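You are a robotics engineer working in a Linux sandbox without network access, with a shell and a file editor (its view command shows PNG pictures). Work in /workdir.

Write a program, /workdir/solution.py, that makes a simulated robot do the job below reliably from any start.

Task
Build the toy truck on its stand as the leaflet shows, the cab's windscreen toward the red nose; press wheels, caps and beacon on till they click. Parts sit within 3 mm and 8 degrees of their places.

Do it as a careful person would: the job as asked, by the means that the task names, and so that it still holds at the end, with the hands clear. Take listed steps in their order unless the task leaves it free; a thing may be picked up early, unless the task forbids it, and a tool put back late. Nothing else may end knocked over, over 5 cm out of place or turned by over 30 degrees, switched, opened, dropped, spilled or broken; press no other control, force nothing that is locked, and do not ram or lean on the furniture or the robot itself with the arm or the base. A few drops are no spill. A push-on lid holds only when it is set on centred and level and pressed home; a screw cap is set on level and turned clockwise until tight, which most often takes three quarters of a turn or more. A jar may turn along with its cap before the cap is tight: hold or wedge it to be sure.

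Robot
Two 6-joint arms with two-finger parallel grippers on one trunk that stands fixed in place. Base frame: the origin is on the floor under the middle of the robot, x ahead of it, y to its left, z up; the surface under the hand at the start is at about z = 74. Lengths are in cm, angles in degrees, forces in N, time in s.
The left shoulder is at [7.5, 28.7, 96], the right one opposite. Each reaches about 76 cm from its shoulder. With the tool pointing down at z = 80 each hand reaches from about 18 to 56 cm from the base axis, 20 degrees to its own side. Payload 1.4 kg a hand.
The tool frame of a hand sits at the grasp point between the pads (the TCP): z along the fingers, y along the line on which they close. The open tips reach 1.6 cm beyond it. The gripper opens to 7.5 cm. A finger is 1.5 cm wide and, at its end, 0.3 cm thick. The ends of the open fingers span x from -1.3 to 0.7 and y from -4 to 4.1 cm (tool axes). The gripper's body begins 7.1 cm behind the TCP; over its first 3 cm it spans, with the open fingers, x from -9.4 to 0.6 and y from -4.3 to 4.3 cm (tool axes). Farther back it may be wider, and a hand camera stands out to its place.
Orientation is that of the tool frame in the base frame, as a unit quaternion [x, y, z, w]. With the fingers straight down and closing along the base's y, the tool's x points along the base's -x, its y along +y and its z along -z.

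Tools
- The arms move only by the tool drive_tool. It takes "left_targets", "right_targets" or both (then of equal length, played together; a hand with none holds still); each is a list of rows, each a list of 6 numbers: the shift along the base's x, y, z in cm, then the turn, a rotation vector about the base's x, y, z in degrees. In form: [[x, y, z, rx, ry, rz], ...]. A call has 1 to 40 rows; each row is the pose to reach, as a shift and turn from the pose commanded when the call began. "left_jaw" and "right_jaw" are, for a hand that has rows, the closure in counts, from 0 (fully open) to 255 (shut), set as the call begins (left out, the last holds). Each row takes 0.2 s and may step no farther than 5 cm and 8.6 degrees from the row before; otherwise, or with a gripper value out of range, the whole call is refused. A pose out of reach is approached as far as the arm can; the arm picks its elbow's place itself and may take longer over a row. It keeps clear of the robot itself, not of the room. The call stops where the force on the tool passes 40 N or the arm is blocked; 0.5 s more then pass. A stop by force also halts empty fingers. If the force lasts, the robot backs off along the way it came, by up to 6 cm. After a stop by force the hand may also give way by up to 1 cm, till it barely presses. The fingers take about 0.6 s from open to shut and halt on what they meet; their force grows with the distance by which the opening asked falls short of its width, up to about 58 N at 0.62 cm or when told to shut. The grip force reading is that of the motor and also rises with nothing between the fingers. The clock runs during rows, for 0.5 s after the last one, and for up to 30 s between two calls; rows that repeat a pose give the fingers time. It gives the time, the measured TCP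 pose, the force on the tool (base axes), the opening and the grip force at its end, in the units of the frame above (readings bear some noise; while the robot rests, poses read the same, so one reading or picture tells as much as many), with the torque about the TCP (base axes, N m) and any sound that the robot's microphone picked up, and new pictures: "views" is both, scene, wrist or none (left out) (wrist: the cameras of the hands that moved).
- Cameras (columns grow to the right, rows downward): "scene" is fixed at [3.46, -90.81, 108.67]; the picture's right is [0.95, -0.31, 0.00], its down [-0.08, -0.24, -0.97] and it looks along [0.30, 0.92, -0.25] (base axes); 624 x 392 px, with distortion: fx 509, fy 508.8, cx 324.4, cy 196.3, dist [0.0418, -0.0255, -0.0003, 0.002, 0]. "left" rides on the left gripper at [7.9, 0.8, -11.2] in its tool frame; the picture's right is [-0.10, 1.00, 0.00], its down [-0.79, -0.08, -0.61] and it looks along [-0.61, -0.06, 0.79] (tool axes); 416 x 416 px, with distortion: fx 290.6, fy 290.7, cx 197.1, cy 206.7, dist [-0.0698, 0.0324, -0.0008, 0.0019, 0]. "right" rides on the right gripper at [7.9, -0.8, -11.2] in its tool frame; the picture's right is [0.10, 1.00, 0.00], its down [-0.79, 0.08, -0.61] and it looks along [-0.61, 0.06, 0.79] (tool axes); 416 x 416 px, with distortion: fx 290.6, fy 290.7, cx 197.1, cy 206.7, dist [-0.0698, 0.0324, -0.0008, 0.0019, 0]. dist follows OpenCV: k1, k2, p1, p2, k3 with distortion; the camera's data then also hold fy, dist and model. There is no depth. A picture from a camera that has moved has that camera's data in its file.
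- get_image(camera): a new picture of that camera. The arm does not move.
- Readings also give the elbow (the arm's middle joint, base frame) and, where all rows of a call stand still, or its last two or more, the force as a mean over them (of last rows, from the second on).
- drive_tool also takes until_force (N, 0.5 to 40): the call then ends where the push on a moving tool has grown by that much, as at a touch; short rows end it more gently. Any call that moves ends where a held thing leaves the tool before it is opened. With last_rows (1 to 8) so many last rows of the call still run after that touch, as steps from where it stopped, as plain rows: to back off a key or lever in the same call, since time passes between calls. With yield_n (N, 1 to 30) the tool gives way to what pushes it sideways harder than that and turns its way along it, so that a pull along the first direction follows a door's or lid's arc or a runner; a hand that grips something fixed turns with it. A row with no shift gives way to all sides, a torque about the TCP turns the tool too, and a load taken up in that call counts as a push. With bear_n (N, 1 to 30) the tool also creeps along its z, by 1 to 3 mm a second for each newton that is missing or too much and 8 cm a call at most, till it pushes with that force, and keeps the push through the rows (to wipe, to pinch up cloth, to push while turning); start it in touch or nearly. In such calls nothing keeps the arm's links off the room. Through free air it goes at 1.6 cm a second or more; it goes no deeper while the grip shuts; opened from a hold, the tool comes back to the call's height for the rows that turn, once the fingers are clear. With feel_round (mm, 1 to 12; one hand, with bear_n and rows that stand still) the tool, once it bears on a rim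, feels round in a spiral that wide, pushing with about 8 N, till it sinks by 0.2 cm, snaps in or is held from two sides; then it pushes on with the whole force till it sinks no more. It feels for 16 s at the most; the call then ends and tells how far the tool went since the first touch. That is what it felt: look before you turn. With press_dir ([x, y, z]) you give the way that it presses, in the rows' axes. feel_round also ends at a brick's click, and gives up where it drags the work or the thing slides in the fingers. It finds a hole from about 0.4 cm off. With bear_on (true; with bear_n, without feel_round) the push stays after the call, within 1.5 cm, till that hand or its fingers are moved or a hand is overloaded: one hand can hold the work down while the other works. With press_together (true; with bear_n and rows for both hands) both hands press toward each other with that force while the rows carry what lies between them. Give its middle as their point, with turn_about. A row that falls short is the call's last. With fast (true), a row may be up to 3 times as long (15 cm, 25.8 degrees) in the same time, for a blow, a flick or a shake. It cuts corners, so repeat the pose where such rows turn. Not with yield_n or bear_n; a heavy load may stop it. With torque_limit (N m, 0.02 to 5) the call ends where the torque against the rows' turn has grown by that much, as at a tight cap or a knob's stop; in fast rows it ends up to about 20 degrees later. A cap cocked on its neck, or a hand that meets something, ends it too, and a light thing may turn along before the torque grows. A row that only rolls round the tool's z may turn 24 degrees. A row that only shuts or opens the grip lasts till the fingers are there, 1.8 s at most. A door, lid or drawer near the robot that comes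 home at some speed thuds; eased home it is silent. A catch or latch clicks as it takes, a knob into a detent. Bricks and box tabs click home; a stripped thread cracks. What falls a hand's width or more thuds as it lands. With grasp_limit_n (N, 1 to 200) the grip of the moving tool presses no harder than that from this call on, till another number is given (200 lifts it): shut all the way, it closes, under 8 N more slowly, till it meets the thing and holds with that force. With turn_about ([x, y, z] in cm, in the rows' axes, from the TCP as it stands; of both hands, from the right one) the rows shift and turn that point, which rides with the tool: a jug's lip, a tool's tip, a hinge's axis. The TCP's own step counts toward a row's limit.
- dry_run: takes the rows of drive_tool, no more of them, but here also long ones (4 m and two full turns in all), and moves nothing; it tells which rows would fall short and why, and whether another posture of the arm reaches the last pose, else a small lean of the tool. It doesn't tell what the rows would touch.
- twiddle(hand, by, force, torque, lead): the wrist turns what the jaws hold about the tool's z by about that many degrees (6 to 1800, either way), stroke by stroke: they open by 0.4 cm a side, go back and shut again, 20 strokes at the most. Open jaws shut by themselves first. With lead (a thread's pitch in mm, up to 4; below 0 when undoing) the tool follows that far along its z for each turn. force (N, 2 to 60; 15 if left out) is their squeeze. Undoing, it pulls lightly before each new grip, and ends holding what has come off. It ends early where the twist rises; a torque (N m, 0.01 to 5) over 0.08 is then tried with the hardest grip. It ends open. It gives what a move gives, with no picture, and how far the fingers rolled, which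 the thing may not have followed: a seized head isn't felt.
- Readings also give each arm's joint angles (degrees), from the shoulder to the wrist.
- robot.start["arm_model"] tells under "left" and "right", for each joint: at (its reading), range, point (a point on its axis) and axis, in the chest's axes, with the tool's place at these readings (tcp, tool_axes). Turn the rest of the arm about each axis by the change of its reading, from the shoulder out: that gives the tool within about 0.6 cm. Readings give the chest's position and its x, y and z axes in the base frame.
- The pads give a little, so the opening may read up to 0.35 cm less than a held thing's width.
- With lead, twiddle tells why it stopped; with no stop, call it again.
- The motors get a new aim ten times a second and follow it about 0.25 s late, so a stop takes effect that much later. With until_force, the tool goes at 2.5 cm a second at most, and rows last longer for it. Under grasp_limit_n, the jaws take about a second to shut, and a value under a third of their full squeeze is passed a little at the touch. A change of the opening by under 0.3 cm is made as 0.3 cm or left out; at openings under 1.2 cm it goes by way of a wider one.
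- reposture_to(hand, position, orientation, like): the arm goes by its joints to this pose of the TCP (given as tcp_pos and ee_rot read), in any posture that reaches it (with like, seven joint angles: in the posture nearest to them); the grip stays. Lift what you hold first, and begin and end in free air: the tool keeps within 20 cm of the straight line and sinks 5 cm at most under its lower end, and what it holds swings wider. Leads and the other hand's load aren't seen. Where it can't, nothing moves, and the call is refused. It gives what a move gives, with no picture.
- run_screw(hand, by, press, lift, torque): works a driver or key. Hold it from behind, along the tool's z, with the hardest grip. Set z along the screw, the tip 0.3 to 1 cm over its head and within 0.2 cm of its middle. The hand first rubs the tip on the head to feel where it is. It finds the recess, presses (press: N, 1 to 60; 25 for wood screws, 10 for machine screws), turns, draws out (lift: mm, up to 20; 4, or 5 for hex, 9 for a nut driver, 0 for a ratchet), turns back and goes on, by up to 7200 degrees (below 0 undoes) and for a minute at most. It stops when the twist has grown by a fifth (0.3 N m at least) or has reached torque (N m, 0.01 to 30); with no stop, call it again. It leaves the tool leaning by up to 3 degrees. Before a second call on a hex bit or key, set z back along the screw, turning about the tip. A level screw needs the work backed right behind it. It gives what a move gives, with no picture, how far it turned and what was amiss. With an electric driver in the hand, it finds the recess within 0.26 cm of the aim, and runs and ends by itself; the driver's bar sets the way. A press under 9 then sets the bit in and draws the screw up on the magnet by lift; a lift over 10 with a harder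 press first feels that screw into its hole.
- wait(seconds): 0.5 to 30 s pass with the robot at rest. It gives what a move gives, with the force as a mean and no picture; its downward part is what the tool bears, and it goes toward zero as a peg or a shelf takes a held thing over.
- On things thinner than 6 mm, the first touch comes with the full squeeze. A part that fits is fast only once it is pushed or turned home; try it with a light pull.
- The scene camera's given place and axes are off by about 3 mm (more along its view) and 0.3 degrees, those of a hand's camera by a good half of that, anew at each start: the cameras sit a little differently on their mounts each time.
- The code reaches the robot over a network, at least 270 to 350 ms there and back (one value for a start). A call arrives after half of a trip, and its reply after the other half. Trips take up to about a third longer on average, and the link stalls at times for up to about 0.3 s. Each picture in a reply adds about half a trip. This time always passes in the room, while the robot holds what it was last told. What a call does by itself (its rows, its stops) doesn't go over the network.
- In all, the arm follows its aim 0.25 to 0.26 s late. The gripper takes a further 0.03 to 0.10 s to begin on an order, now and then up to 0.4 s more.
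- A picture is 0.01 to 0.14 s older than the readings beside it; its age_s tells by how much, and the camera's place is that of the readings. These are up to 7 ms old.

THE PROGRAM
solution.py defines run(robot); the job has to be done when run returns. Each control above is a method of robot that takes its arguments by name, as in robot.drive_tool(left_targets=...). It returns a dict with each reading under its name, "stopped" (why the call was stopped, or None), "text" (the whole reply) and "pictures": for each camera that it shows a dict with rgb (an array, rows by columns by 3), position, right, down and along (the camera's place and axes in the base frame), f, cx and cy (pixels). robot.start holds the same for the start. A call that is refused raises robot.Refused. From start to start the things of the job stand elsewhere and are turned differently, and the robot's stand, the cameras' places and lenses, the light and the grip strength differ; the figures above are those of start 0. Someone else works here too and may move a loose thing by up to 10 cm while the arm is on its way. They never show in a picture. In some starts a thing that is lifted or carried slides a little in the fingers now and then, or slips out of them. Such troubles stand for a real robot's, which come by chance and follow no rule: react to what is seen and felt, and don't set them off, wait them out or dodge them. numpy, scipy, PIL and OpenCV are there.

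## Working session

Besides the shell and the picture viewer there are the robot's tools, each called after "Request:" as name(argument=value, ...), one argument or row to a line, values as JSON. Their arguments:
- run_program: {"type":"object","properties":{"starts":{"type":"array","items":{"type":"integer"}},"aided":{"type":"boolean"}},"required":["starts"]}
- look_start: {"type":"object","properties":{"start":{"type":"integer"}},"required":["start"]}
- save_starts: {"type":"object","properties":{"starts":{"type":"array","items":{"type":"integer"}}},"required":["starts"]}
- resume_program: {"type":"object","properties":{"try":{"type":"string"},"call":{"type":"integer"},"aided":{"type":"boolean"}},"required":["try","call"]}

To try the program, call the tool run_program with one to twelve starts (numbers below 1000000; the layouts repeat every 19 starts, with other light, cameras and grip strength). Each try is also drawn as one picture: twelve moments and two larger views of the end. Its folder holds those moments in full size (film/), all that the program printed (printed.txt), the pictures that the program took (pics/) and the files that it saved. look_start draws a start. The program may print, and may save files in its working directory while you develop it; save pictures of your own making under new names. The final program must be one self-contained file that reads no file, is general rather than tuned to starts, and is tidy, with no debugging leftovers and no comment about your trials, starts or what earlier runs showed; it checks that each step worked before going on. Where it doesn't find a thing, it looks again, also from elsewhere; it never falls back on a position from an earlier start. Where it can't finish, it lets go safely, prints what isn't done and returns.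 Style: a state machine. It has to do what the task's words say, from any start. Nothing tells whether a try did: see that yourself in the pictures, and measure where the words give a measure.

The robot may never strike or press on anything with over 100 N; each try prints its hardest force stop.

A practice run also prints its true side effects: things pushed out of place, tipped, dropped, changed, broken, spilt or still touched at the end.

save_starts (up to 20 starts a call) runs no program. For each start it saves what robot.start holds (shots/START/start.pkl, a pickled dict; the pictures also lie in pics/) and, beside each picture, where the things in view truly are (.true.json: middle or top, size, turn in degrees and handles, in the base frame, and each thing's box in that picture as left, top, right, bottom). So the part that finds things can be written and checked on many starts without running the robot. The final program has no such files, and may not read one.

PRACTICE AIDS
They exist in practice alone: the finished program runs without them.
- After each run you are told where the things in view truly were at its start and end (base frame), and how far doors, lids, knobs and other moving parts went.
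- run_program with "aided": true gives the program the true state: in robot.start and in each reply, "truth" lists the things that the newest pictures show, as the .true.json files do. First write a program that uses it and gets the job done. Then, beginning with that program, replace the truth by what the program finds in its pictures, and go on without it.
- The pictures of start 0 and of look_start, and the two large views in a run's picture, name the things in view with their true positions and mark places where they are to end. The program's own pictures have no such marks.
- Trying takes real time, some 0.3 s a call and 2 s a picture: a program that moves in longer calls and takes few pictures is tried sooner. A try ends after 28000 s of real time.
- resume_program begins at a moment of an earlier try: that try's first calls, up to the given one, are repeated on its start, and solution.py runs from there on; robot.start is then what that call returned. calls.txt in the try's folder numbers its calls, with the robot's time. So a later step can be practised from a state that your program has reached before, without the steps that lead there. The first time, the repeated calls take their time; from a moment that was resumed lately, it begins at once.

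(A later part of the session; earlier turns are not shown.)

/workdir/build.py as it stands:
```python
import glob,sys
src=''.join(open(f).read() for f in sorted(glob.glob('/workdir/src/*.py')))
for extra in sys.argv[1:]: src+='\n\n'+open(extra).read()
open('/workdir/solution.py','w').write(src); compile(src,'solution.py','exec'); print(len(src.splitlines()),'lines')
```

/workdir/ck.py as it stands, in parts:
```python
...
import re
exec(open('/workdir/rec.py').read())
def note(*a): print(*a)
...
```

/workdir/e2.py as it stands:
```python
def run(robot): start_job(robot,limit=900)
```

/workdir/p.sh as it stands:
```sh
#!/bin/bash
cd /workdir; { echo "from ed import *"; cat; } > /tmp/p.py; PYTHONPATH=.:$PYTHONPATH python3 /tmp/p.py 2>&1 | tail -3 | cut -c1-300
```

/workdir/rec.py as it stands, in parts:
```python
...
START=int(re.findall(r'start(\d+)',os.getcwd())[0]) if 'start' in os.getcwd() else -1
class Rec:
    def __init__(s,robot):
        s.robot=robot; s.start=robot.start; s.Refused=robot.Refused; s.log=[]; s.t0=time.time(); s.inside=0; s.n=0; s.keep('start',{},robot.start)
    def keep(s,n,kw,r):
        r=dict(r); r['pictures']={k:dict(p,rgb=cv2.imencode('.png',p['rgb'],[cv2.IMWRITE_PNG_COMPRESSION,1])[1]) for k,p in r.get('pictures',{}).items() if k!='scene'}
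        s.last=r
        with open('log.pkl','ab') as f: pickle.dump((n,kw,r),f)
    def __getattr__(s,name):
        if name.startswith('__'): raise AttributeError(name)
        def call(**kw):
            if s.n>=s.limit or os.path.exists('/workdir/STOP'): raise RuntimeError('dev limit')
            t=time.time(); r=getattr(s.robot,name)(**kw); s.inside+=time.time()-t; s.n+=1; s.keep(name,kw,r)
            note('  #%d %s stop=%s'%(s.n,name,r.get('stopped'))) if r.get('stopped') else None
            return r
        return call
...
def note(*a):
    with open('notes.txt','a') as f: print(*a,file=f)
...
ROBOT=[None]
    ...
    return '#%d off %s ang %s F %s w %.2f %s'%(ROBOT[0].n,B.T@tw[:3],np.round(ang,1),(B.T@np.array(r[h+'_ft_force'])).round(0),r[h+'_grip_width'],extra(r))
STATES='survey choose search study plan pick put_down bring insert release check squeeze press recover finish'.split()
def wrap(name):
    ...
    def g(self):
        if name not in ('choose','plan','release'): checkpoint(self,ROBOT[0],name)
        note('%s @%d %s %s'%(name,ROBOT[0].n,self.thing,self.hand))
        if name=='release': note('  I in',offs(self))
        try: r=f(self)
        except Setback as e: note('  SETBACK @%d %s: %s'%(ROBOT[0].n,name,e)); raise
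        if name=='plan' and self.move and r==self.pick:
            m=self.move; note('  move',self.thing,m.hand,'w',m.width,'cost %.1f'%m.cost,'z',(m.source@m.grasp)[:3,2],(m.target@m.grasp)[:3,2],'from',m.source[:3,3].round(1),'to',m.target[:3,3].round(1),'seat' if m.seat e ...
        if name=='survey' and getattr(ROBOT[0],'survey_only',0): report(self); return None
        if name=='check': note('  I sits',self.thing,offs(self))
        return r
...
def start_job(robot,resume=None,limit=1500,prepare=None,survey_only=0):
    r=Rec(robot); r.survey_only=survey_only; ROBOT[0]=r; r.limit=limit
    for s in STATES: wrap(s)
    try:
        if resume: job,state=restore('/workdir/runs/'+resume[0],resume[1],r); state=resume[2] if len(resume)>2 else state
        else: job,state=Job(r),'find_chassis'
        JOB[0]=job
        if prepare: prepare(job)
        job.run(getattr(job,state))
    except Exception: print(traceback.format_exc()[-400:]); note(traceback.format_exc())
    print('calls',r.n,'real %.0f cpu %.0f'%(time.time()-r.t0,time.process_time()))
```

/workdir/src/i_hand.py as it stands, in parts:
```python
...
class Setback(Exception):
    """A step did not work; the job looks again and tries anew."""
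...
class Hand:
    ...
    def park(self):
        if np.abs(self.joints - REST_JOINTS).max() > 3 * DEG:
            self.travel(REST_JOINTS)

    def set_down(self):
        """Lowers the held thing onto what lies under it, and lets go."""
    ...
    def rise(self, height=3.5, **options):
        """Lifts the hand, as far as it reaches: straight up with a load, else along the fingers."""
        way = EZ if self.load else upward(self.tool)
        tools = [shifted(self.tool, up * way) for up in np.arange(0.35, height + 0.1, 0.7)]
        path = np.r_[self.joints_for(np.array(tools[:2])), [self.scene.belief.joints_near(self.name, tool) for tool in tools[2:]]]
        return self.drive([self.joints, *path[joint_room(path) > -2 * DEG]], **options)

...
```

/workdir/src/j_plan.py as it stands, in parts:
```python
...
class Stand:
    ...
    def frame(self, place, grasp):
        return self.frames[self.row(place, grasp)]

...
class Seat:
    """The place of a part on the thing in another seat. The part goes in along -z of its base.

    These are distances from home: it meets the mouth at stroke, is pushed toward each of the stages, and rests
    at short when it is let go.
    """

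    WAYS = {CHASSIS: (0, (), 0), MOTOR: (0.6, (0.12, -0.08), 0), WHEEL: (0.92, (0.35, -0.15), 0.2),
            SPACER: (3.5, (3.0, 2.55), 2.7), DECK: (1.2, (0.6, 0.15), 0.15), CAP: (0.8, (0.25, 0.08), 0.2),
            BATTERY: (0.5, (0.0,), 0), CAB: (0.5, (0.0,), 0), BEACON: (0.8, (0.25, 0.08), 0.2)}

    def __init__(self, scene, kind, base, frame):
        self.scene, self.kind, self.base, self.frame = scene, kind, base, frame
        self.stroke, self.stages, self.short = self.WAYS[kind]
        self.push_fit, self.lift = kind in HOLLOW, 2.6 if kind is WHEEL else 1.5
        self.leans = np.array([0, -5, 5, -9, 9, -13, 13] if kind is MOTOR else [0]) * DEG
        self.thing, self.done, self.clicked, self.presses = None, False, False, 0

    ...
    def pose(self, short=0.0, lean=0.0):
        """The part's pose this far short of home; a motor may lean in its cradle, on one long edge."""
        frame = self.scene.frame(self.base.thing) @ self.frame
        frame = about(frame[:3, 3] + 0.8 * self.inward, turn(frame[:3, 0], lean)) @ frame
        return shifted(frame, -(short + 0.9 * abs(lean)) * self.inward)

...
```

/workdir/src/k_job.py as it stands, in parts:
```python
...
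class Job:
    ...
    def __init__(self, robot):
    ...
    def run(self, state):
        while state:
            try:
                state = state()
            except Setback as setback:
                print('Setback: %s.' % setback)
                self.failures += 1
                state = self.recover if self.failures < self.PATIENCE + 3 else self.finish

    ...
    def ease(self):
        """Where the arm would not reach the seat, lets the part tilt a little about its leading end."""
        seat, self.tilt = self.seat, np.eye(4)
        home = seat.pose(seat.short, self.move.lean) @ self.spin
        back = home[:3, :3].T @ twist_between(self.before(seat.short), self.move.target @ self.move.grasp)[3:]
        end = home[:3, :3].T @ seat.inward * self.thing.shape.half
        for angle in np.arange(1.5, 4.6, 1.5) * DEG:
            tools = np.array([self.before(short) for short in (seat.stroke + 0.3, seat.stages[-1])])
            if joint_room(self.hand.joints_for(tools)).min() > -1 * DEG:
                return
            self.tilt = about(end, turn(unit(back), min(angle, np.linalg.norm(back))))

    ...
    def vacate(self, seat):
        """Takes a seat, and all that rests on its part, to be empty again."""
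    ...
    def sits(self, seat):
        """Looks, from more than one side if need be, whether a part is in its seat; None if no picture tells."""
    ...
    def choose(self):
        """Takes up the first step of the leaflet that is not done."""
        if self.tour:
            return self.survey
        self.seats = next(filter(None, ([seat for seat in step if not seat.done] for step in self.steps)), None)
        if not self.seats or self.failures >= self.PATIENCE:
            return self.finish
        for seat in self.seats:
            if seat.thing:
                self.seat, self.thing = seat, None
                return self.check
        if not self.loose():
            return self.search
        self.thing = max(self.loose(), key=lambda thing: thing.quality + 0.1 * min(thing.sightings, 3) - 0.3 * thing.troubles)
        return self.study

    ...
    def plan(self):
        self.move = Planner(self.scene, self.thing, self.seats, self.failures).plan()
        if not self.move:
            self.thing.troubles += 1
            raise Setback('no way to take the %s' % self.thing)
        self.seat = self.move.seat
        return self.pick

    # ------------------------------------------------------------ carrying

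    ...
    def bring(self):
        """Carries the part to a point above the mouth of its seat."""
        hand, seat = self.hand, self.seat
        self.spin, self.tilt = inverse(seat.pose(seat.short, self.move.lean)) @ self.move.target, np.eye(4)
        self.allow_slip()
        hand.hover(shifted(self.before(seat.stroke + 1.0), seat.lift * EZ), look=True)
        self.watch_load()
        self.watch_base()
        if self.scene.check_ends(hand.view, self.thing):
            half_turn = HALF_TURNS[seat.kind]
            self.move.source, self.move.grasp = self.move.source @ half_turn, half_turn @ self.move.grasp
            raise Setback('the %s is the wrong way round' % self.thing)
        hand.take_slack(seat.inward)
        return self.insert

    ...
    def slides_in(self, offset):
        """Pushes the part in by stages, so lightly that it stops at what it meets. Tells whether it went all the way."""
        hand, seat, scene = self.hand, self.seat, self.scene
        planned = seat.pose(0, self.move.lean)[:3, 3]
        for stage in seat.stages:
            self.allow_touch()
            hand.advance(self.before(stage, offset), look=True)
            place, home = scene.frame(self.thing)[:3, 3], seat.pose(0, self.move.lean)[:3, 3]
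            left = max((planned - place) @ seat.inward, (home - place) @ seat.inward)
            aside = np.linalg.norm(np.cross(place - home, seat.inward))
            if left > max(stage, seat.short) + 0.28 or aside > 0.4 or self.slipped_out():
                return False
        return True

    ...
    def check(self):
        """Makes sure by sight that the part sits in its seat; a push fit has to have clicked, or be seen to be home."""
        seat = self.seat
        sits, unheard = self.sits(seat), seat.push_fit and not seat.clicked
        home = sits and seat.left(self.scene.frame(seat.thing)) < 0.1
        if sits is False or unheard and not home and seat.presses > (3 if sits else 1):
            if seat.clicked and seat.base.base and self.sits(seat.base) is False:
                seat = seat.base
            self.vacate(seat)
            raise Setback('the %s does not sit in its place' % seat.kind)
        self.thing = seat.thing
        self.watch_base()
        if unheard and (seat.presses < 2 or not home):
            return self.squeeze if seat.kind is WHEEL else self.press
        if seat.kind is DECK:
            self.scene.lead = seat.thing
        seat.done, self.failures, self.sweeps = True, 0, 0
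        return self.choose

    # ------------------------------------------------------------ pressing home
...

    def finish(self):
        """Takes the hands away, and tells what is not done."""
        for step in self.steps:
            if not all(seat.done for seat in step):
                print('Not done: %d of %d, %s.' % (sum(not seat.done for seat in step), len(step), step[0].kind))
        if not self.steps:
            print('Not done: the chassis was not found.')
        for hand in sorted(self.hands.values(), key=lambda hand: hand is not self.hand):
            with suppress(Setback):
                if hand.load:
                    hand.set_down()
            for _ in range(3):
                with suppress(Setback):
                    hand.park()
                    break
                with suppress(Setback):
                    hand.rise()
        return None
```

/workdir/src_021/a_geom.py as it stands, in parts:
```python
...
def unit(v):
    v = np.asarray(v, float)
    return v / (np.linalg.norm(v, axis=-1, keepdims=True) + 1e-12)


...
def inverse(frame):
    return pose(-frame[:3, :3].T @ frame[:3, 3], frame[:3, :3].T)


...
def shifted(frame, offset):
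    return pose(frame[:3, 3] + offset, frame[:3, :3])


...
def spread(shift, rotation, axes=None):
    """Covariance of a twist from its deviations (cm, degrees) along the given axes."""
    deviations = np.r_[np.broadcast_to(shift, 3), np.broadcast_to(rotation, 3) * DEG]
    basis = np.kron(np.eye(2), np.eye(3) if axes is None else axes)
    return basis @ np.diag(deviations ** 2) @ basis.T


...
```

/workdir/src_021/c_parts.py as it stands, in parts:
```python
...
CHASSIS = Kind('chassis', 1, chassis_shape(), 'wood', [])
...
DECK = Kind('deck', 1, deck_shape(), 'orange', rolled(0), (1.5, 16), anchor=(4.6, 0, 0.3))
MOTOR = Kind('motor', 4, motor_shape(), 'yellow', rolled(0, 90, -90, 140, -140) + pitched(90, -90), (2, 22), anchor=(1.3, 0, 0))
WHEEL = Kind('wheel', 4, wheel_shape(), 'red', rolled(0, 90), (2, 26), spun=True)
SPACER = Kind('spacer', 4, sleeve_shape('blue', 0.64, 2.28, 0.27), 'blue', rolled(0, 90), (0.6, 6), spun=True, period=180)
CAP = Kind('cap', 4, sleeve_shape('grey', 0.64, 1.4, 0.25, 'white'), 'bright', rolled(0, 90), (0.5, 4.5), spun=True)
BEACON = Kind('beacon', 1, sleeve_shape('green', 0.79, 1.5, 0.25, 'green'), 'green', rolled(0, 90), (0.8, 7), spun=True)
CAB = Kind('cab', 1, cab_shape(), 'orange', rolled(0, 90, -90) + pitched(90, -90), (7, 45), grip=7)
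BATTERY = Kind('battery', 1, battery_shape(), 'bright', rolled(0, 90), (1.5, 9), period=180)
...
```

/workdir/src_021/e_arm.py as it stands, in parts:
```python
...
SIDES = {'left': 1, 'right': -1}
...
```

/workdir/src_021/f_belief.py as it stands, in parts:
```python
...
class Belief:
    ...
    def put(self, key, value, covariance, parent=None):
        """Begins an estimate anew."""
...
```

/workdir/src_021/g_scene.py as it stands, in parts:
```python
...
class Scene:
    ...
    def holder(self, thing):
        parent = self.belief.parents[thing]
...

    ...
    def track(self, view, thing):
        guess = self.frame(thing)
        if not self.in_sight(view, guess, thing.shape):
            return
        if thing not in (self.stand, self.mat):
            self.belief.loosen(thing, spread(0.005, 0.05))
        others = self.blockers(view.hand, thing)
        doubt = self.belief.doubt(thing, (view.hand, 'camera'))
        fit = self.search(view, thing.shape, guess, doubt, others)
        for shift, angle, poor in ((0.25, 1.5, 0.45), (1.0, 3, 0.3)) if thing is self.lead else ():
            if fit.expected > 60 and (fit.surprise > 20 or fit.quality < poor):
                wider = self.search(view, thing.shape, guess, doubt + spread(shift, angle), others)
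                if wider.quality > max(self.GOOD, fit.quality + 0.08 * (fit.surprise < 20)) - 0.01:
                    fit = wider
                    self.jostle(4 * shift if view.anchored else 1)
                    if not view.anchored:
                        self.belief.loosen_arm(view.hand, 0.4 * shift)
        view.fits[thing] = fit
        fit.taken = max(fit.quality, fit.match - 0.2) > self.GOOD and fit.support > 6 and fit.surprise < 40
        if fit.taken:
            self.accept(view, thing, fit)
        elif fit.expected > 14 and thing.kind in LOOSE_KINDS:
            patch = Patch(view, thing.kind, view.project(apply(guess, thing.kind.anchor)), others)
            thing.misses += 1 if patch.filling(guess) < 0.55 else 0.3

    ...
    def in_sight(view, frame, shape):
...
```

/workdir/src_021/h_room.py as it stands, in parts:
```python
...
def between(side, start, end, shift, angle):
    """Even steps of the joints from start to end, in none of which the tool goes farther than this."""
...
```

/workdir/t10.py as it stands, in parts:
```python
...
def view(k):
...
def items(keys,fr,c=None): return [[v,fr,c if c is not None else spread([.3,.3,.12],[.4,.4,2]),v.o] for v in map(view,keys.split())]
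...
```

View /workdir/v/a.png

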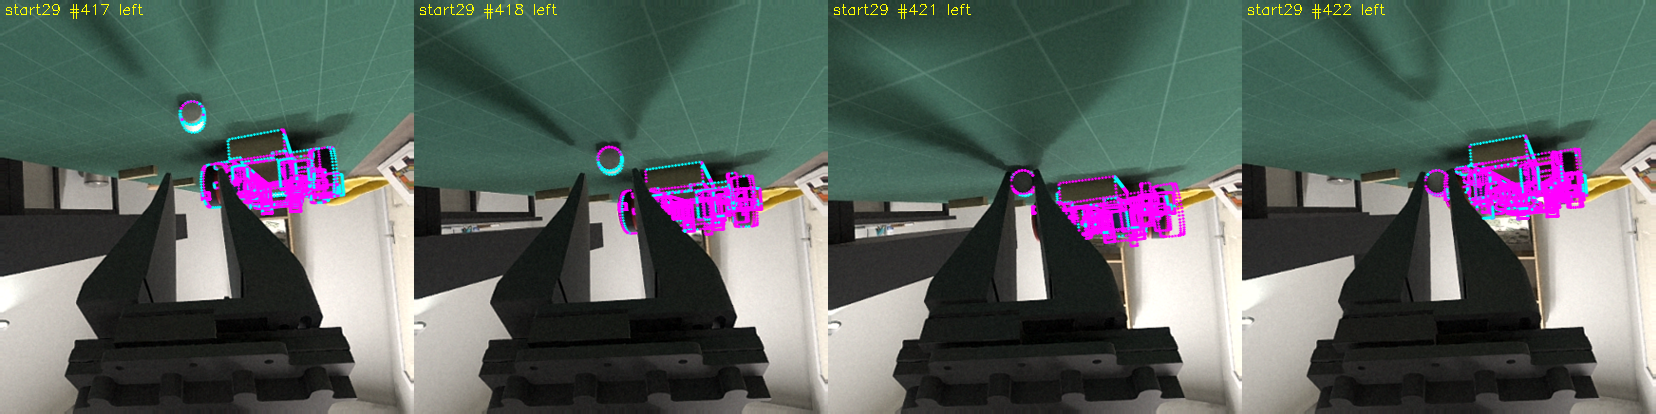

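```bash
cd /workdir && ./p.sh <<'E'
sub('g_scene','''        guess = self.frame(thing)
        if not self.in_sight(view, guess, thing.shape):
            return
        if thing not in (self.stand, self.mat):''','''        guess = self.frame(thing)
        steepness = unit(view.camera[:3, 3] - guess[:3, 3])[2]
        if not self.in_sight(view, guess, thing.shape) or thing.kind is DECK and thing.fitted and steepness < 0.25:
            return
        if thing not in (self.stand, self.mat):''')
sub('g_scene',"if thing is self.lead else ():\n            if fit.expected > 60 and (fit.surprise","if thing is self.lead and steepness > 0.35 else ():\n            if fit.expected > 60 and (fit.surprise")
between('j_plan','    These are distances from home: it meets','    def __init__(self, scene, kind, base, frame):','''    These are distances from home: it meets the mouth at stroke, is pushed toward each of the stages, where it has to
    get within a limit, and rests at short when it is let go.
    """

    WAYS = {CHASSIS: (0, {}, 0), MOTOR: (0.6, {0.12: 0.4, -0.08: 0.22}, 0), WHEEL: (0.92, {0.35: 0.63, -0.15: 0.34}, 0.2),
            SPACER: (3.5, {3.0: 3.28, 2.55: 2.98}, 2.7), DECK: (1.2, {0.6: 0.88, 0.15: 0.43}, 0.15),
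            CAP: (0.8, {0.25: 0.53, 0.08: 0.48}, 0.2), BATTERY: (0.5, {0.0: 0.28}, 0), CAB: (0.5, {0.0: 0.28}, 0),
            BEACON: (0.8, {0.25: 0.53, 0.08: 0.48}, 0.2)}

''')
sub('k_job','seat.stages[-1])])','min(seat.stages))])')
sub('k_job','for stage in seat.stages:','for stage, limit in seat.stages.items():')
sub('k_job','if left > max(stage, seat.short) + 0.28 or aside','if left > limit or aside')
sub('k_job','''        self.spin, self.tilt = inverse(seat.pose(seat.short, self.move.lean)) @ self.move.target, np.eye(4)
''','''        self.tilt = np.eye(4)
''')
sub('k_job','''        self.seat = self.move.seat
        return self.pick''','''        self.seat = self.move.seat
        if self.seat:
            self.spin = inverse(self.seat.pose(self.seat.short, self.move.lean)) @ self.move.target
        return self.pick''')
sub('k_job','''            self.scene.lead = seat.thing
        seat.done,''','''            self.scene.lead = seat.thing
        if seat.kind is CAB:
            self.scene.belief.put(seat.thing, seat.frame, spread([0.06, 0.06, 0.02], [0.3, 0.3, 1.5]), seat.base.thing)
        seat.done,''')
sub('k_job','''        if not self.seats or self.failures >= self.PATIENCE:
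            return self.finish
''','''        if self.failures >= self.PATIENCE:
            return self.finish
        if not self.seats:
            return self.inspect
''')
sub('k_job','''    def finish(self):''','''    def inspect(self):
        """Looks once more at the parts that merely rest in their places, which later work may have shifted."""
        self.thing = None
        for seat in sum(self.steps, []):
            if seat.kind in (BATTERY, CAB) and self.sits(seat) is False:
                self.vacate(seat)
                raise Setback('the %s has left its place' % seat.kind)
        return self.finish

    def finish(self):''')
E
sed -i "s/ squeeze press recover finish'/ squeeze press recover inspect finish'/" rec.py
grep -n "def vacate" -B2 -A12 src/k_job.py | head -5; sed -n 1,60p src/c_parts.py
```

```text
133-        hand.rise(look=True)
134-
135:    def vacate(self, seat):
136-        """Takes a seat, and all that rests on its part, to be empty again."""
137-        for other in sum(self.steps, []):

# ---------------------------------------------------------------- the kit

TABLE_LEVEL, MAT_LEVEL, CHASSIS_LEVEL = 74.0, 75.1, 77.1
CORNERS = [(1, 1), (1, -1), (-1, 1), (-1, -1)]
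POST_X, POST_Y, POST_HEIGHT = 8.4, 1.9, 3.5
AXLE_X = 2.06
MAT_BOX = (-33.85, 33.85, -19.45, 10.45)
ALONG_X = pose(rotation=axes_from(EZ, EX))
ALONG_Y = pose(rotation=axes_from(EX, EY))


def face(position, normal):
    """A frame on an upright face: x runs level along it, y up and z out."""
    return pose(position, axes_from(EZ, normal))


def chassis_shape():
    """x points to the nose, and the origin is on the plate's top."""
    solids = [box(-9.3, 9.3, -3.9, 3.9, -0.4, 0, 'wood')]
    for sx, sy in CORNERS:
        solids += fence(sx * 0.7, sx * 7.6, sy * 1.4, sy * 3.9, 0.2, 0.6, 'wood')
        solids.append(cylinder(0.24, 0, POST_HEIGHT, 'wood', sx * POST_X, sy * POST_Y, count=12))
    marks = [patch(rectangle(7.7, 9.3, *across), 0, 'red', 'any') for across in ((-3.9, -2.7), (-1.1, 1.1), (2.7, 3.9))]
    return Shape(solids, marks, step=0.25)


def stand_shape():
    """The rail and the blocks between which the chassis lies loose, in its frame."""
    floor = MAT_LEVEL - CHASSIS_LEVEL
    solids = [box(-10.2, 10.2, -2.15, 2.15, floor, -0.4, 'wood')]
    for side in (1, -1):
        solids += [box(-1.6, 1.6, side * 4.0, side * 4.8, floor, 0, 'wood'),
                   box(side * 9.4, side * 10.2, -1.2, 1.2, -0.4, 0, 'wood')]
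    return Shape(solids, step=0.25)


def mat_shape():
    """The mat, in the axes of the chassis that stands on it, with the origin on its top."""
    return Shape([], [patch(rectangle(*MAT_BOX), 0, 'mat', 'any')], step=1.0,
                 plain=[box(*MAT_BOX, TABLE_LEVEL - MAT_LEVEL, -0.02, 'wood')])


class Grid:
    """The lines that are printed on the mat, as stretches from one crossing to the next."""

    def __init__(self):
        across = [(x, y - 4.5, 0, 0, 1, 0) for x in range(-32, 33, 2) for y in range(-12, 13, 2)]
        along = [(x, y - 4.5, 0, 1, 0, 0) for x in range(-31, 32, 2) for y in range(-13, 14, 2)]
        self.points, self.tangents = np.hsplit(np.array(across + along, float), 2)
        self.spots = self.points[:, None] + np.linspace(-0.8, 0.8, 17)[:, None] * self.tangents[:, None]


def leaflet_shape():
    """The leaflet on its easel, in the chassis's axes, with the origin at the middle of its foot."""
    lean = pose(rotation=turn(EX, 60 * DEG))
    outline = rectangle(-22, 22, 0, 30.5)
    return Shape([], [patch(outline, 0, 'white', 'any', lean)], step=1.0,
                 plain=[Solid(outline, -3, -0.02, 'white', frame=lean)])
```

```bash
cd /workdir && sed -n 1,118p src/g_scene.py; sed -n 1,75p src/h_room.py
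```

```text
# ---------------------------------------------------------------- what lies where

DECK_LEVEL = 76.5
ON_STAND = pose((0, 0, CHASSIS_LEVEL - MAT_LEVEL))
MAT_CELLS = np.array([(x, y, 0) for x in np.arange(-33, 33.1) for y in np.arange(-18.5, 9.6)])
ON_RESTS = pose((0, -14, DECK_LEVEL - MAT_LEVEL))
ACROSS_LEAFLET_ENDS = np.array([[(side * along, up, 0) for along in (21.5, 22.7, 24, 26)]
                                for side in (1, -1) for up in np.linspace(0.3, 3, 6)]) @ turn(EX, 60 * DEG).T


def camera_pose(picture):
    left, _, right = np.linalg.svd(np.array([picture['right'], picture['down'], picture['along']], float).T)
    return pose(picture['position'], left @ right)


def read_pose(reading, hand):
    return pose(reading[hand + '_tcp_pos'], Rotation.from_quat(reading[hand + '_ee_rot']).as_matrix())


class Thing:
    """One part in the room. It is sure once close pictures agree on it, and fitted once it is on the truck."""

    def __init__(self, kind):
        self.kind, self.shape = kind, kind.shape
        self.sightings = self.misses = self.troubles = self.carries = 0
        self.quality = 0.0
        self.sure = self.fitted = self.ends_known = self.doubted = False

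    def __repr__(self):
        return self.kind.name

    @property
    def way_known(self):
        """Whether it is known which way round the part lies, as far as that matters."""
        return self.ends_known or self.kind not in HALF_TURNS


class Scene:
    """Follows the arms and all things through the pictures of the hand cameras.

    The truck is followed by its lead: the chassis, and later the deck that hides it.
    """

    GOOD = 0.4

    def __init__(self, start):
        self.belief = Belief()
        self.things, self.lenses, self.mounts, self.openings = [], {}, {}, {}
        self.hints, self.cover, self.calibrated = [], np.full(len(MAT_CELLS), 0.6), set()
        self.chassis = self.lead = self.stand = self.mat = self.leaflet = None
        self.read(start)
        for hand in SIDES:
            picture = start['pictures'][hand]
            self.lenses[hand] = Lens(picture)
            self.mounts[hand] = inverse(read_pose(start, hand)) @ camera_pose(picture)
            self.belief.put((hand, 'camera'), self.mounts[hand],
                            spread([0.15, 0.15, 0.25], 0.2, self.mounts[hand][:3, :3]), hand)

    def read(self, reading):
        for hand, side in SIDES.items():
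            self.belief.read_joints(hand, arm_joints(side, read_pose(reading, hand)))
            self.openings[hand] = reading[hand + '_grip_width']

    def frame(self, key):
        return self.belief.frame(key)

    def holder(self, thing):
        parent = self.belief.parents[thing]
        return parent if parent in SIDES else None

    def of_kind(self, kind):
        return [thing for thing in self.things if thing.kind is kind]

    def add(self, kind, frame, covariance, parent=None):
        thing = Thing(kind)
        self.things.append(thing)
        self.belief.put(thing, frame, covariance, parent)
        return thing

    def hint(self, kind, point, merit):
        """Notes a place where a part of this kind may be."""
        near = [hint for hint in self.hints if hint[0] is kind and np.linalg.norm(point - hint[1]) < 2.5]
        if all(merit > hint[2] for hint in near):
            self.hints = [hint for hint in self.hints if not any(hint is other for other in near)] + [(kind, point, merit)]

    def take_hint(self, kinds, reach):
        """The likeliest place for a part of one of these kinds, up to this far off the mat, or None."""
        known = [(thing.shape, inverse(self.frame(thing))) for thing in self.things if thing.sightings > 1 and not thing.fitted]
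        hints = [hint for hint in self.hints if hint[0] in kinds and self.off_mat(hint[1]) < reach
                 and all(shape.distance(apply(back, [hint[1]]))[0] > 0.5 for shape, back in known)]
        best = max(hints, key=lambda hint: hint[2] - 0.03 * max(self.off_mat(hint[1]), 0), default=None)
        self.hints = [hint for hint in self.hints if hint is not best]
        return best

    def forget(self, thing):
        self.hint(thing.kind, np.r_[self.frame(thing)[:2, 3], MAT_LEVEL + 1], 1.0 + thing.sure)
        self.remove(thing)

    def remove(self, thing):
        for other in self.things:
            if self.belief.parents[other] is thing:
                self.belief.hand_over(other, None)
        self.things.remove(thing)
        self.belief.drop(thing)

    def blockers(self, hand, without=None, move=np.eye(4)):
        """What may stand between this hand's camera and a thing; move shifts the truck, its stand and the mat."""
        result = [(PLATFORM, np.eye(4))] + [(thing.shape, move @ self.frame(thing) if thing.fitted else self.frame(thing))
                                            for thing in self.things if thing is not without]
        for other, side in SIDES.items():
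            opening = round(self.openings[other], 1)
            if other != hand:
                result.append((hand_shape(side, opening), self.frame(other)))
            elif without != hand:
                result.append((finger_shape(opening), self.frame(hand)))
        return result


# ---------------------------------------------------------------- keeping clear

OPEN = 7.5
CRUISE = MAT_LEVEL + 5.5
HIGH_JOINTS = np.array([0, 0, 95, 75, 90, 0]) * DEG
REST_JOINTS = np.array([-35, -5, 98, 77, 90, 0]) * DEG
DECK_RESTS = Shape([box(-7, 7, -2, 2, -1.4, -0.45, 'any')], step=0.5)


def arm_balls(side, joints):
    """Balls (x, y, z, radius) that cover an arm from its shoulder to its fingertips."""
    points, _, tool = arm_chain(side, joints)
    knee = points[2] + (points[3] - points[2]) * 0.2
    stretches = [(points[1], points[2], 5.0, 6), (knee, points[3], 5.0, 6), (points[3], points[4], 4.0, 3)]
    balls = [np.c_[np.linspace(a, b, count), np.full(count, radius)] for a, b, radius, count in stretches]
    hand = np.array([[-4.4, 0, -13, 3.5], [-4.4, 0, -8, 5], [-6.5, 3.5, -6.5, 3.3], [-6.5, -3.5, -6.5, 3.3],
                     [-1.5, 3.5, -6, 3.3], [-1.5, -3.5, -6, 3.3], [-1.2, 2, -1.5, 3], [-1.2, -2, -1.5, 3],
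                     [3, 0, -13, 2], [8.5, 0, -12.3, 2.8]])
    return np.concatenate(balls + [np.c_[apply(tool, hand[:, :3]), hand[:, 3]]])


def ball_gap(some, others):
    return (np.linalg.norm(some[:, None, :3] - others[:, :3], axis=2) - some[:, 3:] - others[:, 3]).min()


class Room:
    """What one hand must keep clear of, as things now lie; alone, with the other arm taken to be at rest."""

    FAR = 1.5

    def __init__(self, scene, hand, without=(), alone=False):
        self.scene, self.hand, self.side = scene, hand, SIDES[hand]
        self.items = [(PLATFORM, np.eye(4))]
        self.walls = list(self.items)
        for thing in scene.things:
            if thing not in without and scene.holder(thing) != hand:
                self.items.append((thing.shape, scene.frame(thing)))
        if scene.mat:
            self.items.append((DECK_RESTS, scene.frame(scene.mat) @ ON_RESTS))
        if scene.leaflet:
            self.walls.append((LEAFLET.shape, scene.frame(scene.leaflet)))
        elif scene.chassis:
            self.walls += [(LEAFLET.shape, scene.frame(scene.chassis) @ pose((x, 13, -3))) for x in (-8, 8)]
            self.items += self.walls[1:]
        self.backs = [inverse(frame) for _, frame in self.items]
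        self.middles = np.array([apply(frame, shape.middle) for shape, frame in self.items])
        self.radii = np.array([shape.radius for shape, _ in self.items])
        self.cloud = np.concatenate([apply(frame, shape.cloud) for shape, frame in self.items])
        other = 'left' if hand == 'right' else 'right'
        self.other_arm = arm_balls(-self.side, REST_JOINTS if alone else scene.belief.joints[other])
        self.apart = min(5.5, ball_gap(arm_balls(self.side, scene.belief.joints[hand]), self.other_arm) - 0.3)

    def gap(self, shape, frame, floor=True):
        """The distance, up to FAR, between a shape at this pose and all things, the table among them."""
        points = apply(frame, shape.cloud)
        gap = min(self.FAR, points[:, 2].min() - TABLE_LEVEL) if floor else self.FAR
        near = np.linalg.norm(self.middles - apply(frame, shape.middle), axis=1) < self.radii + shape.radius + gap
        for index in np.flatnonzero(near):
            other = self.items[index][0]
            local = other.near(apply(self.backs[index], points), gap)
            if len(local):
                gap = min(gap, other.distance(local).min())
            if gap < -0.2:
                return gap
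        local = shape.near(apply(inverse(frame), self.cloud), gap)
        return min(gap, shape.distance(local).min()) if len(local) else gap

    def arm_fits(self, joints, spare=1.5):
        """Whether the arm's links are clear of the table, the leaflet, the robot and the other arm."""
        balls = arm_balls(self.side, joints)
        links = balls[6:15]
        if (links[:, 2] - links[:, 3]).min() < MAT_LEVEL + 3:
            return False
        if any((shape.distance(apply(inverse(frame), links[:, :3])) < links[:, 3]).any() for shape, frame in self.walls):
```

```bash
cd /workdir && ./p.sh <<'E'
sub('k_job','''        """Takes a seat, and all that rests on its part, to be empty again."""
        for other in sum(self.steps, []):
            if other.base is seat and other.thing:''','''        """Takes a seat to be empty again, and so the seats on its part, but for those whose parts have clicked on."""
        for other in sum(self.steps, []):
            if other.base is seat and other.thing and not other.clicked:''')
sub('g_scene','''        parent = self.belief.parents[thing]
        return parent if parent in SIDES else None''','''        """The hand that holds this thing, or the one that it is fitted to; else None."""
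        parent = self.belief.parents[thing]
        return parent if parent is None or parent in SIDES else self.holder(parent)''')
sub('k_job','''            except Setback as setback:
                print('Setback: %s.' % setback)''','''            except Exception as setback:  # a computation that fails is met like a step that fails
                print('Setback: %s.' % setback)''')
between('k_job','''        for hand in sorted(self.hands.values(), key=lambda hand: hand is not self.hand):''',None,'''        for hand in sorted(self.hands.values(), key=lambda hand: hand is not self.hand):
            with suppress(Exception):
                if hand.load:
                    hand.set_down()
            for _ in range(3):
                with suppress(Exception):
                    hand.park()
                    break
                with suppress(Exception):
                    hand.rise()
        return None
''')
sub('/workdir/rec.py',"""        except Setback as e: note('  SETBACK @%d %s: %s'%(ROBOT[0].n,name,e)); raise
""","""        except Setback as e: note('  SETBACK @%d %s: %s'%(ROBOT[0].n,name,e)); raise
        except Exception as e: note('  SETBACK CRASH @%d %s: %s'%(ROBOT[0].n,name,traceback.format_exc())); print('CRASH',traceback.format_exc()[-300:]); raise
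""")
sub('/workdir/rec.py',"raise RuntimeError('dev limit')","raise Limit('dev limit')")
sub('/workdir/rec.py',"class Rec:","class Limit(BaseException): pass\nclass Rec:")
sub('/workdir/rec.py',"    except Exception: print(traceback.format_exc()[-400:])","    except (Exception,Limit): print(traceback.format_exc()[-400:])")
E
grep -n "holder(" src/*.py; cat dry.py
```

```text
src/g_scene.py:68:    def holder(self, thing):
src/g_scene.py:71:        return parent if parent is None or parent in SIDES else self.holder(parent)
src/g_scene.py:132:        for thing in [thing for thing in self.things if not thing.fitted and not self.holder(thing)]:
src/g_scene.py:257:            depth = 0.04 if key in SIDES else 5.0 if self.holder(key) else 0.006 * distance ** 2 / key.shape.radius
src/g_scene.py:512:        if darkest < (0.6 if self.holder(thing) else 0.88):
src/g_scene.py:514:        closed = not self.holder(thing) and darkest > (0.93 if abs(facing) > 0.55 else 0.97)
src/h_room.py:37:            if thing not in without and scene.holder(thing) != hand:
# kinematic dry run of the whole job: no vision, no physics
from t16 import *
import types, traceback
class Refused(Exception): pass
class Bot:
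    Refused=Refused
    def __init__(s,start):
        s.start=start; s.cmd={h:read_pose(start,h) for h in SIDES}; s.w={h:7.5 for h in SIDES}; s.n=0; s.job=None; s.rows=0
    def reading(s,heard=None):
        r=dict(stopped=None,text='',pictures={},heard=heard)
        for h in SIDES: r[h+'_tcp_pos']=s.cmd[h][:3,3]; r[h+'_ee_rot']=Rotation.from_matrix(s.cmd[h][:3,:3]).as_quat(); r[h+'_grip_width']=s.w[h]
        return r
    def drive_tool(s,**k):
        s.n+=1; heard=None
        for h in SIDES:
            if h+'_targets' in k:
                rows=np.array(k[h+'_targets']); s.rows+=len(rows); assert len(rows)<=40 and np.isfinite(rows).all()
                fr=[s.cmd[h]]+[twisted(s.cmd[h],r*[1,1,1,DEG,DEG,DEG]) for r in rows]
                for a,b in zip(fr,fr[1:]):
                    t=twist_between(a,b); assert np.linalg.norm(t[:3])<=5 and np.linalg.norm(t[3:])<=8.6*DEG,('row',t)
                s.cmd[h]=fr[-1]
                if h+'_jaw' in k:
                    s.w[h]=min(7.5,7.6*(1-k[h+'_jaw']/255))
                    if k[h+'_jaw']==255 and s.state=='pick': s.w[h]=s.job.move.width-.1
                    if k[h+'_jaw']==255 and s.state=='squeeze': s.w[h]=3.8; heard='snap'
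        if s.state=='press' and len(rows)==18: heard='snap'
        return s.reading(heard)
V=types.SimpleNamespace(fits={},anchored=True)
Hand.look=lambda s:V
Scene.check_ends=lambda s,v,t:setattr(t,'ends_known',True)
Scene.observe=lambda *a:V
Scene.check_fingers=Scene.find_leaflet=Scene.discover=lambda *a:None
Scene.review=Hand.sees=lambda *a:True
Scene.shows_post=lambda *a:False
Job.verdict=lambda *a:True
_route=Room.route
def route(self,start,end,opening,load=None,margin=1.0):
    r=_route(self,start,end,opening,load,margin)
    if r is None and os.environ.get('WHY'):
        b=self.scene.belief
        for nm,q in (('start',start),('end',end)):
            T=b.tool_at(self.hand,q); print('  ',nm,(q/DEG).round(),T[:3,3].round(1),'z',T[:3,2].round(2),'fits',self.arm_fits(q,.5),'gap %.2f %.2f'%(self.hand_gap(T,opening),self.hand_gap(T,opening,load)),'low %.1f'%self.lowest(T,opening,load))
            for up in (1,2,4,7):
                q2=b.joints_near(self.hand,shifted(T,up*EZ)); T2=b.tool_at(self.hand,q2); print('      up',up,'room %.0f'%(joint_room(q2)/DEG),self.arm_fits(q2,.5),'gap %.2f'%self.hand_gap(T2,opening,load),end='')
            print()
        qa,qb=[b.joints_near(self.hand,shifted(b.tool_at(self.hand,q),5*EZ)) for q in (start,end)]
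        for a,c in ((start,qa),(qa,qb),(qb,end)):
            print('   leg',' '.join('%s%.1f/%.0f'%('' if self.arm_fits(q,.5) else 'X',self.hand_gap(b.tool_at(self.hand,q),opening,load),self.lowest(b.tool_at(self.hand,q),opening,load)) for q in between(self.side,a,c,1.5,5*DEG)))
        if os.environ['WHY']=='1': sys.exit()
    return r
Room.route=route
def dry(s,seed=0,show=False,move=None):
    sc=mkscene(s); bot=Bot(pickle.load(open(f'shots/{s}/start.pkl','rb'))); job=Job(bot); bot.job=job
    for h in job.hands.values(): h.scene=sc; h.view=V
    sc.cover[:]=0; job.scene=sc; sc.read(bot.start); rng=np.random.default_rng(seed*100+s)
    for h in SIDES: sc.belief.values[h]=np.r_[Belief.ARM_SPREAD*rng.normal(size=18)*np.r_[[.4]*3,[.7]*15],np.zeros(6)]*(seed>0)
    for t in sc.things: t.sure=True; t.fitted=t.kind not in LOOSE_KINDS
    job.steps=leaflet_steps(sc); out=[]; state=job.choose; t0=time.time(); moves=0; bad=0
    while state and bot.n<1200:
        bot.state=name=state.__name__; t1=time.time()
        try:
            state=state()
            if name=='plan':
                m=job.move; moves+=1; job.thing.rests=getattr(job.thing,'rests',0)+(not m.seat)
                if job.thing.rests>3: job.failures+=3; raise Setback('LOOP')
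                out.append('%s[%s w%.1f %s>%s c%.1f %s]'%(job.thing,m.hand[0],m.width,desc(m,m.source)[5:],desc(m,m.target)[5:],m.cost,m.target[:2,3].round() if m.seat else 'rest'))
            if name=='put_down':
                t=job.thing; kind=t.kind; F=sc.frame(t); r=min((turn(EZ,y)@r[0] for r in kind.rests for y in np.arange(0,360,2)*DEG),key=lambda R:np.linalg.norm(R-F[:3,:3])) if kind is MOTOR else F[:3,:3]
                F[:3,:3]=r; F[2,3]+=(76.1 if kind is DECK else MAT_LEVEL if sc.off_mat(F[:3,3])<0 else TABLE_LEVEL)-apply(F,kind.shape.corners)[:,2].min(); sc.belief.put(t,F,spread(.01,.01))
            if time.time()-t1>12: out.append('!slow %s %.0f'%(name,time.time()-t1))
        except Setback as e:
            out.append('!%s %s %s: %s'%(name,job.thing,sc.frame(job.thing)[:3,3].round(),e)); bad+=1; job.failures+=1; state=job.recover
            if job.failures>=3:
                seat=job.seat if job.seat and not job.seat.done and job.seat.kind is job.thing.kind else job.seats[0]; t=seat.thing or job.thing
                out.append('!!GIVE UP'); seat.thing=t; seat.done=t.fitted=True; sc.belief.put(t,seat.frame,spread(.01,.01),seat.base.thing); job.failures=0
                for h in job.hands.values(): h.load=None
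                state=job.choose
        except Exception: out.append('!'+traceback.format_exc()[-500:]); break
    print('== start',s,'seed',seed,sc.frame(sc.chassis)[:2,3],'cpu %.0f'%(time.time()-t0),'moves',moves,'calls',bot.n,'rows',bot.rows,'bad',bad)
    txt=' '.join(o for o in out if show or o[0]=='!')
    if txt: print(txt[:1500])
    sys.stdout.flush()
if __name__=='__main__':
    for s in sys.argv[3:]: dry(int(s),int(sys.argv[2]),sys.argv[1]=='all')
```

```bash
cd /workdir && export OMP_NUM_THREADS=1 OPENBLAS_NUM_THREADS=1; python3 build.py rec.py e2.py && timeout 500 python3 dry.py bad 1 9 18 16 && ls STOP
```

```text
3128 lines
== start 9 seed 1 [58.   6.5] cpu 73 moves 35 calls 492 rows 4861 bad 0
!slow plan 16
== start 18 seed 1 [43.  -8.5] cpu 38 moves 28 calls 425 rows 4082 bad 0
== start 16 seed 1 [53.   1.5] cpu 38 moves 32 calls 467 rows 4591 bad 0
ls: cannot access 'STOP': No such file or directory
```

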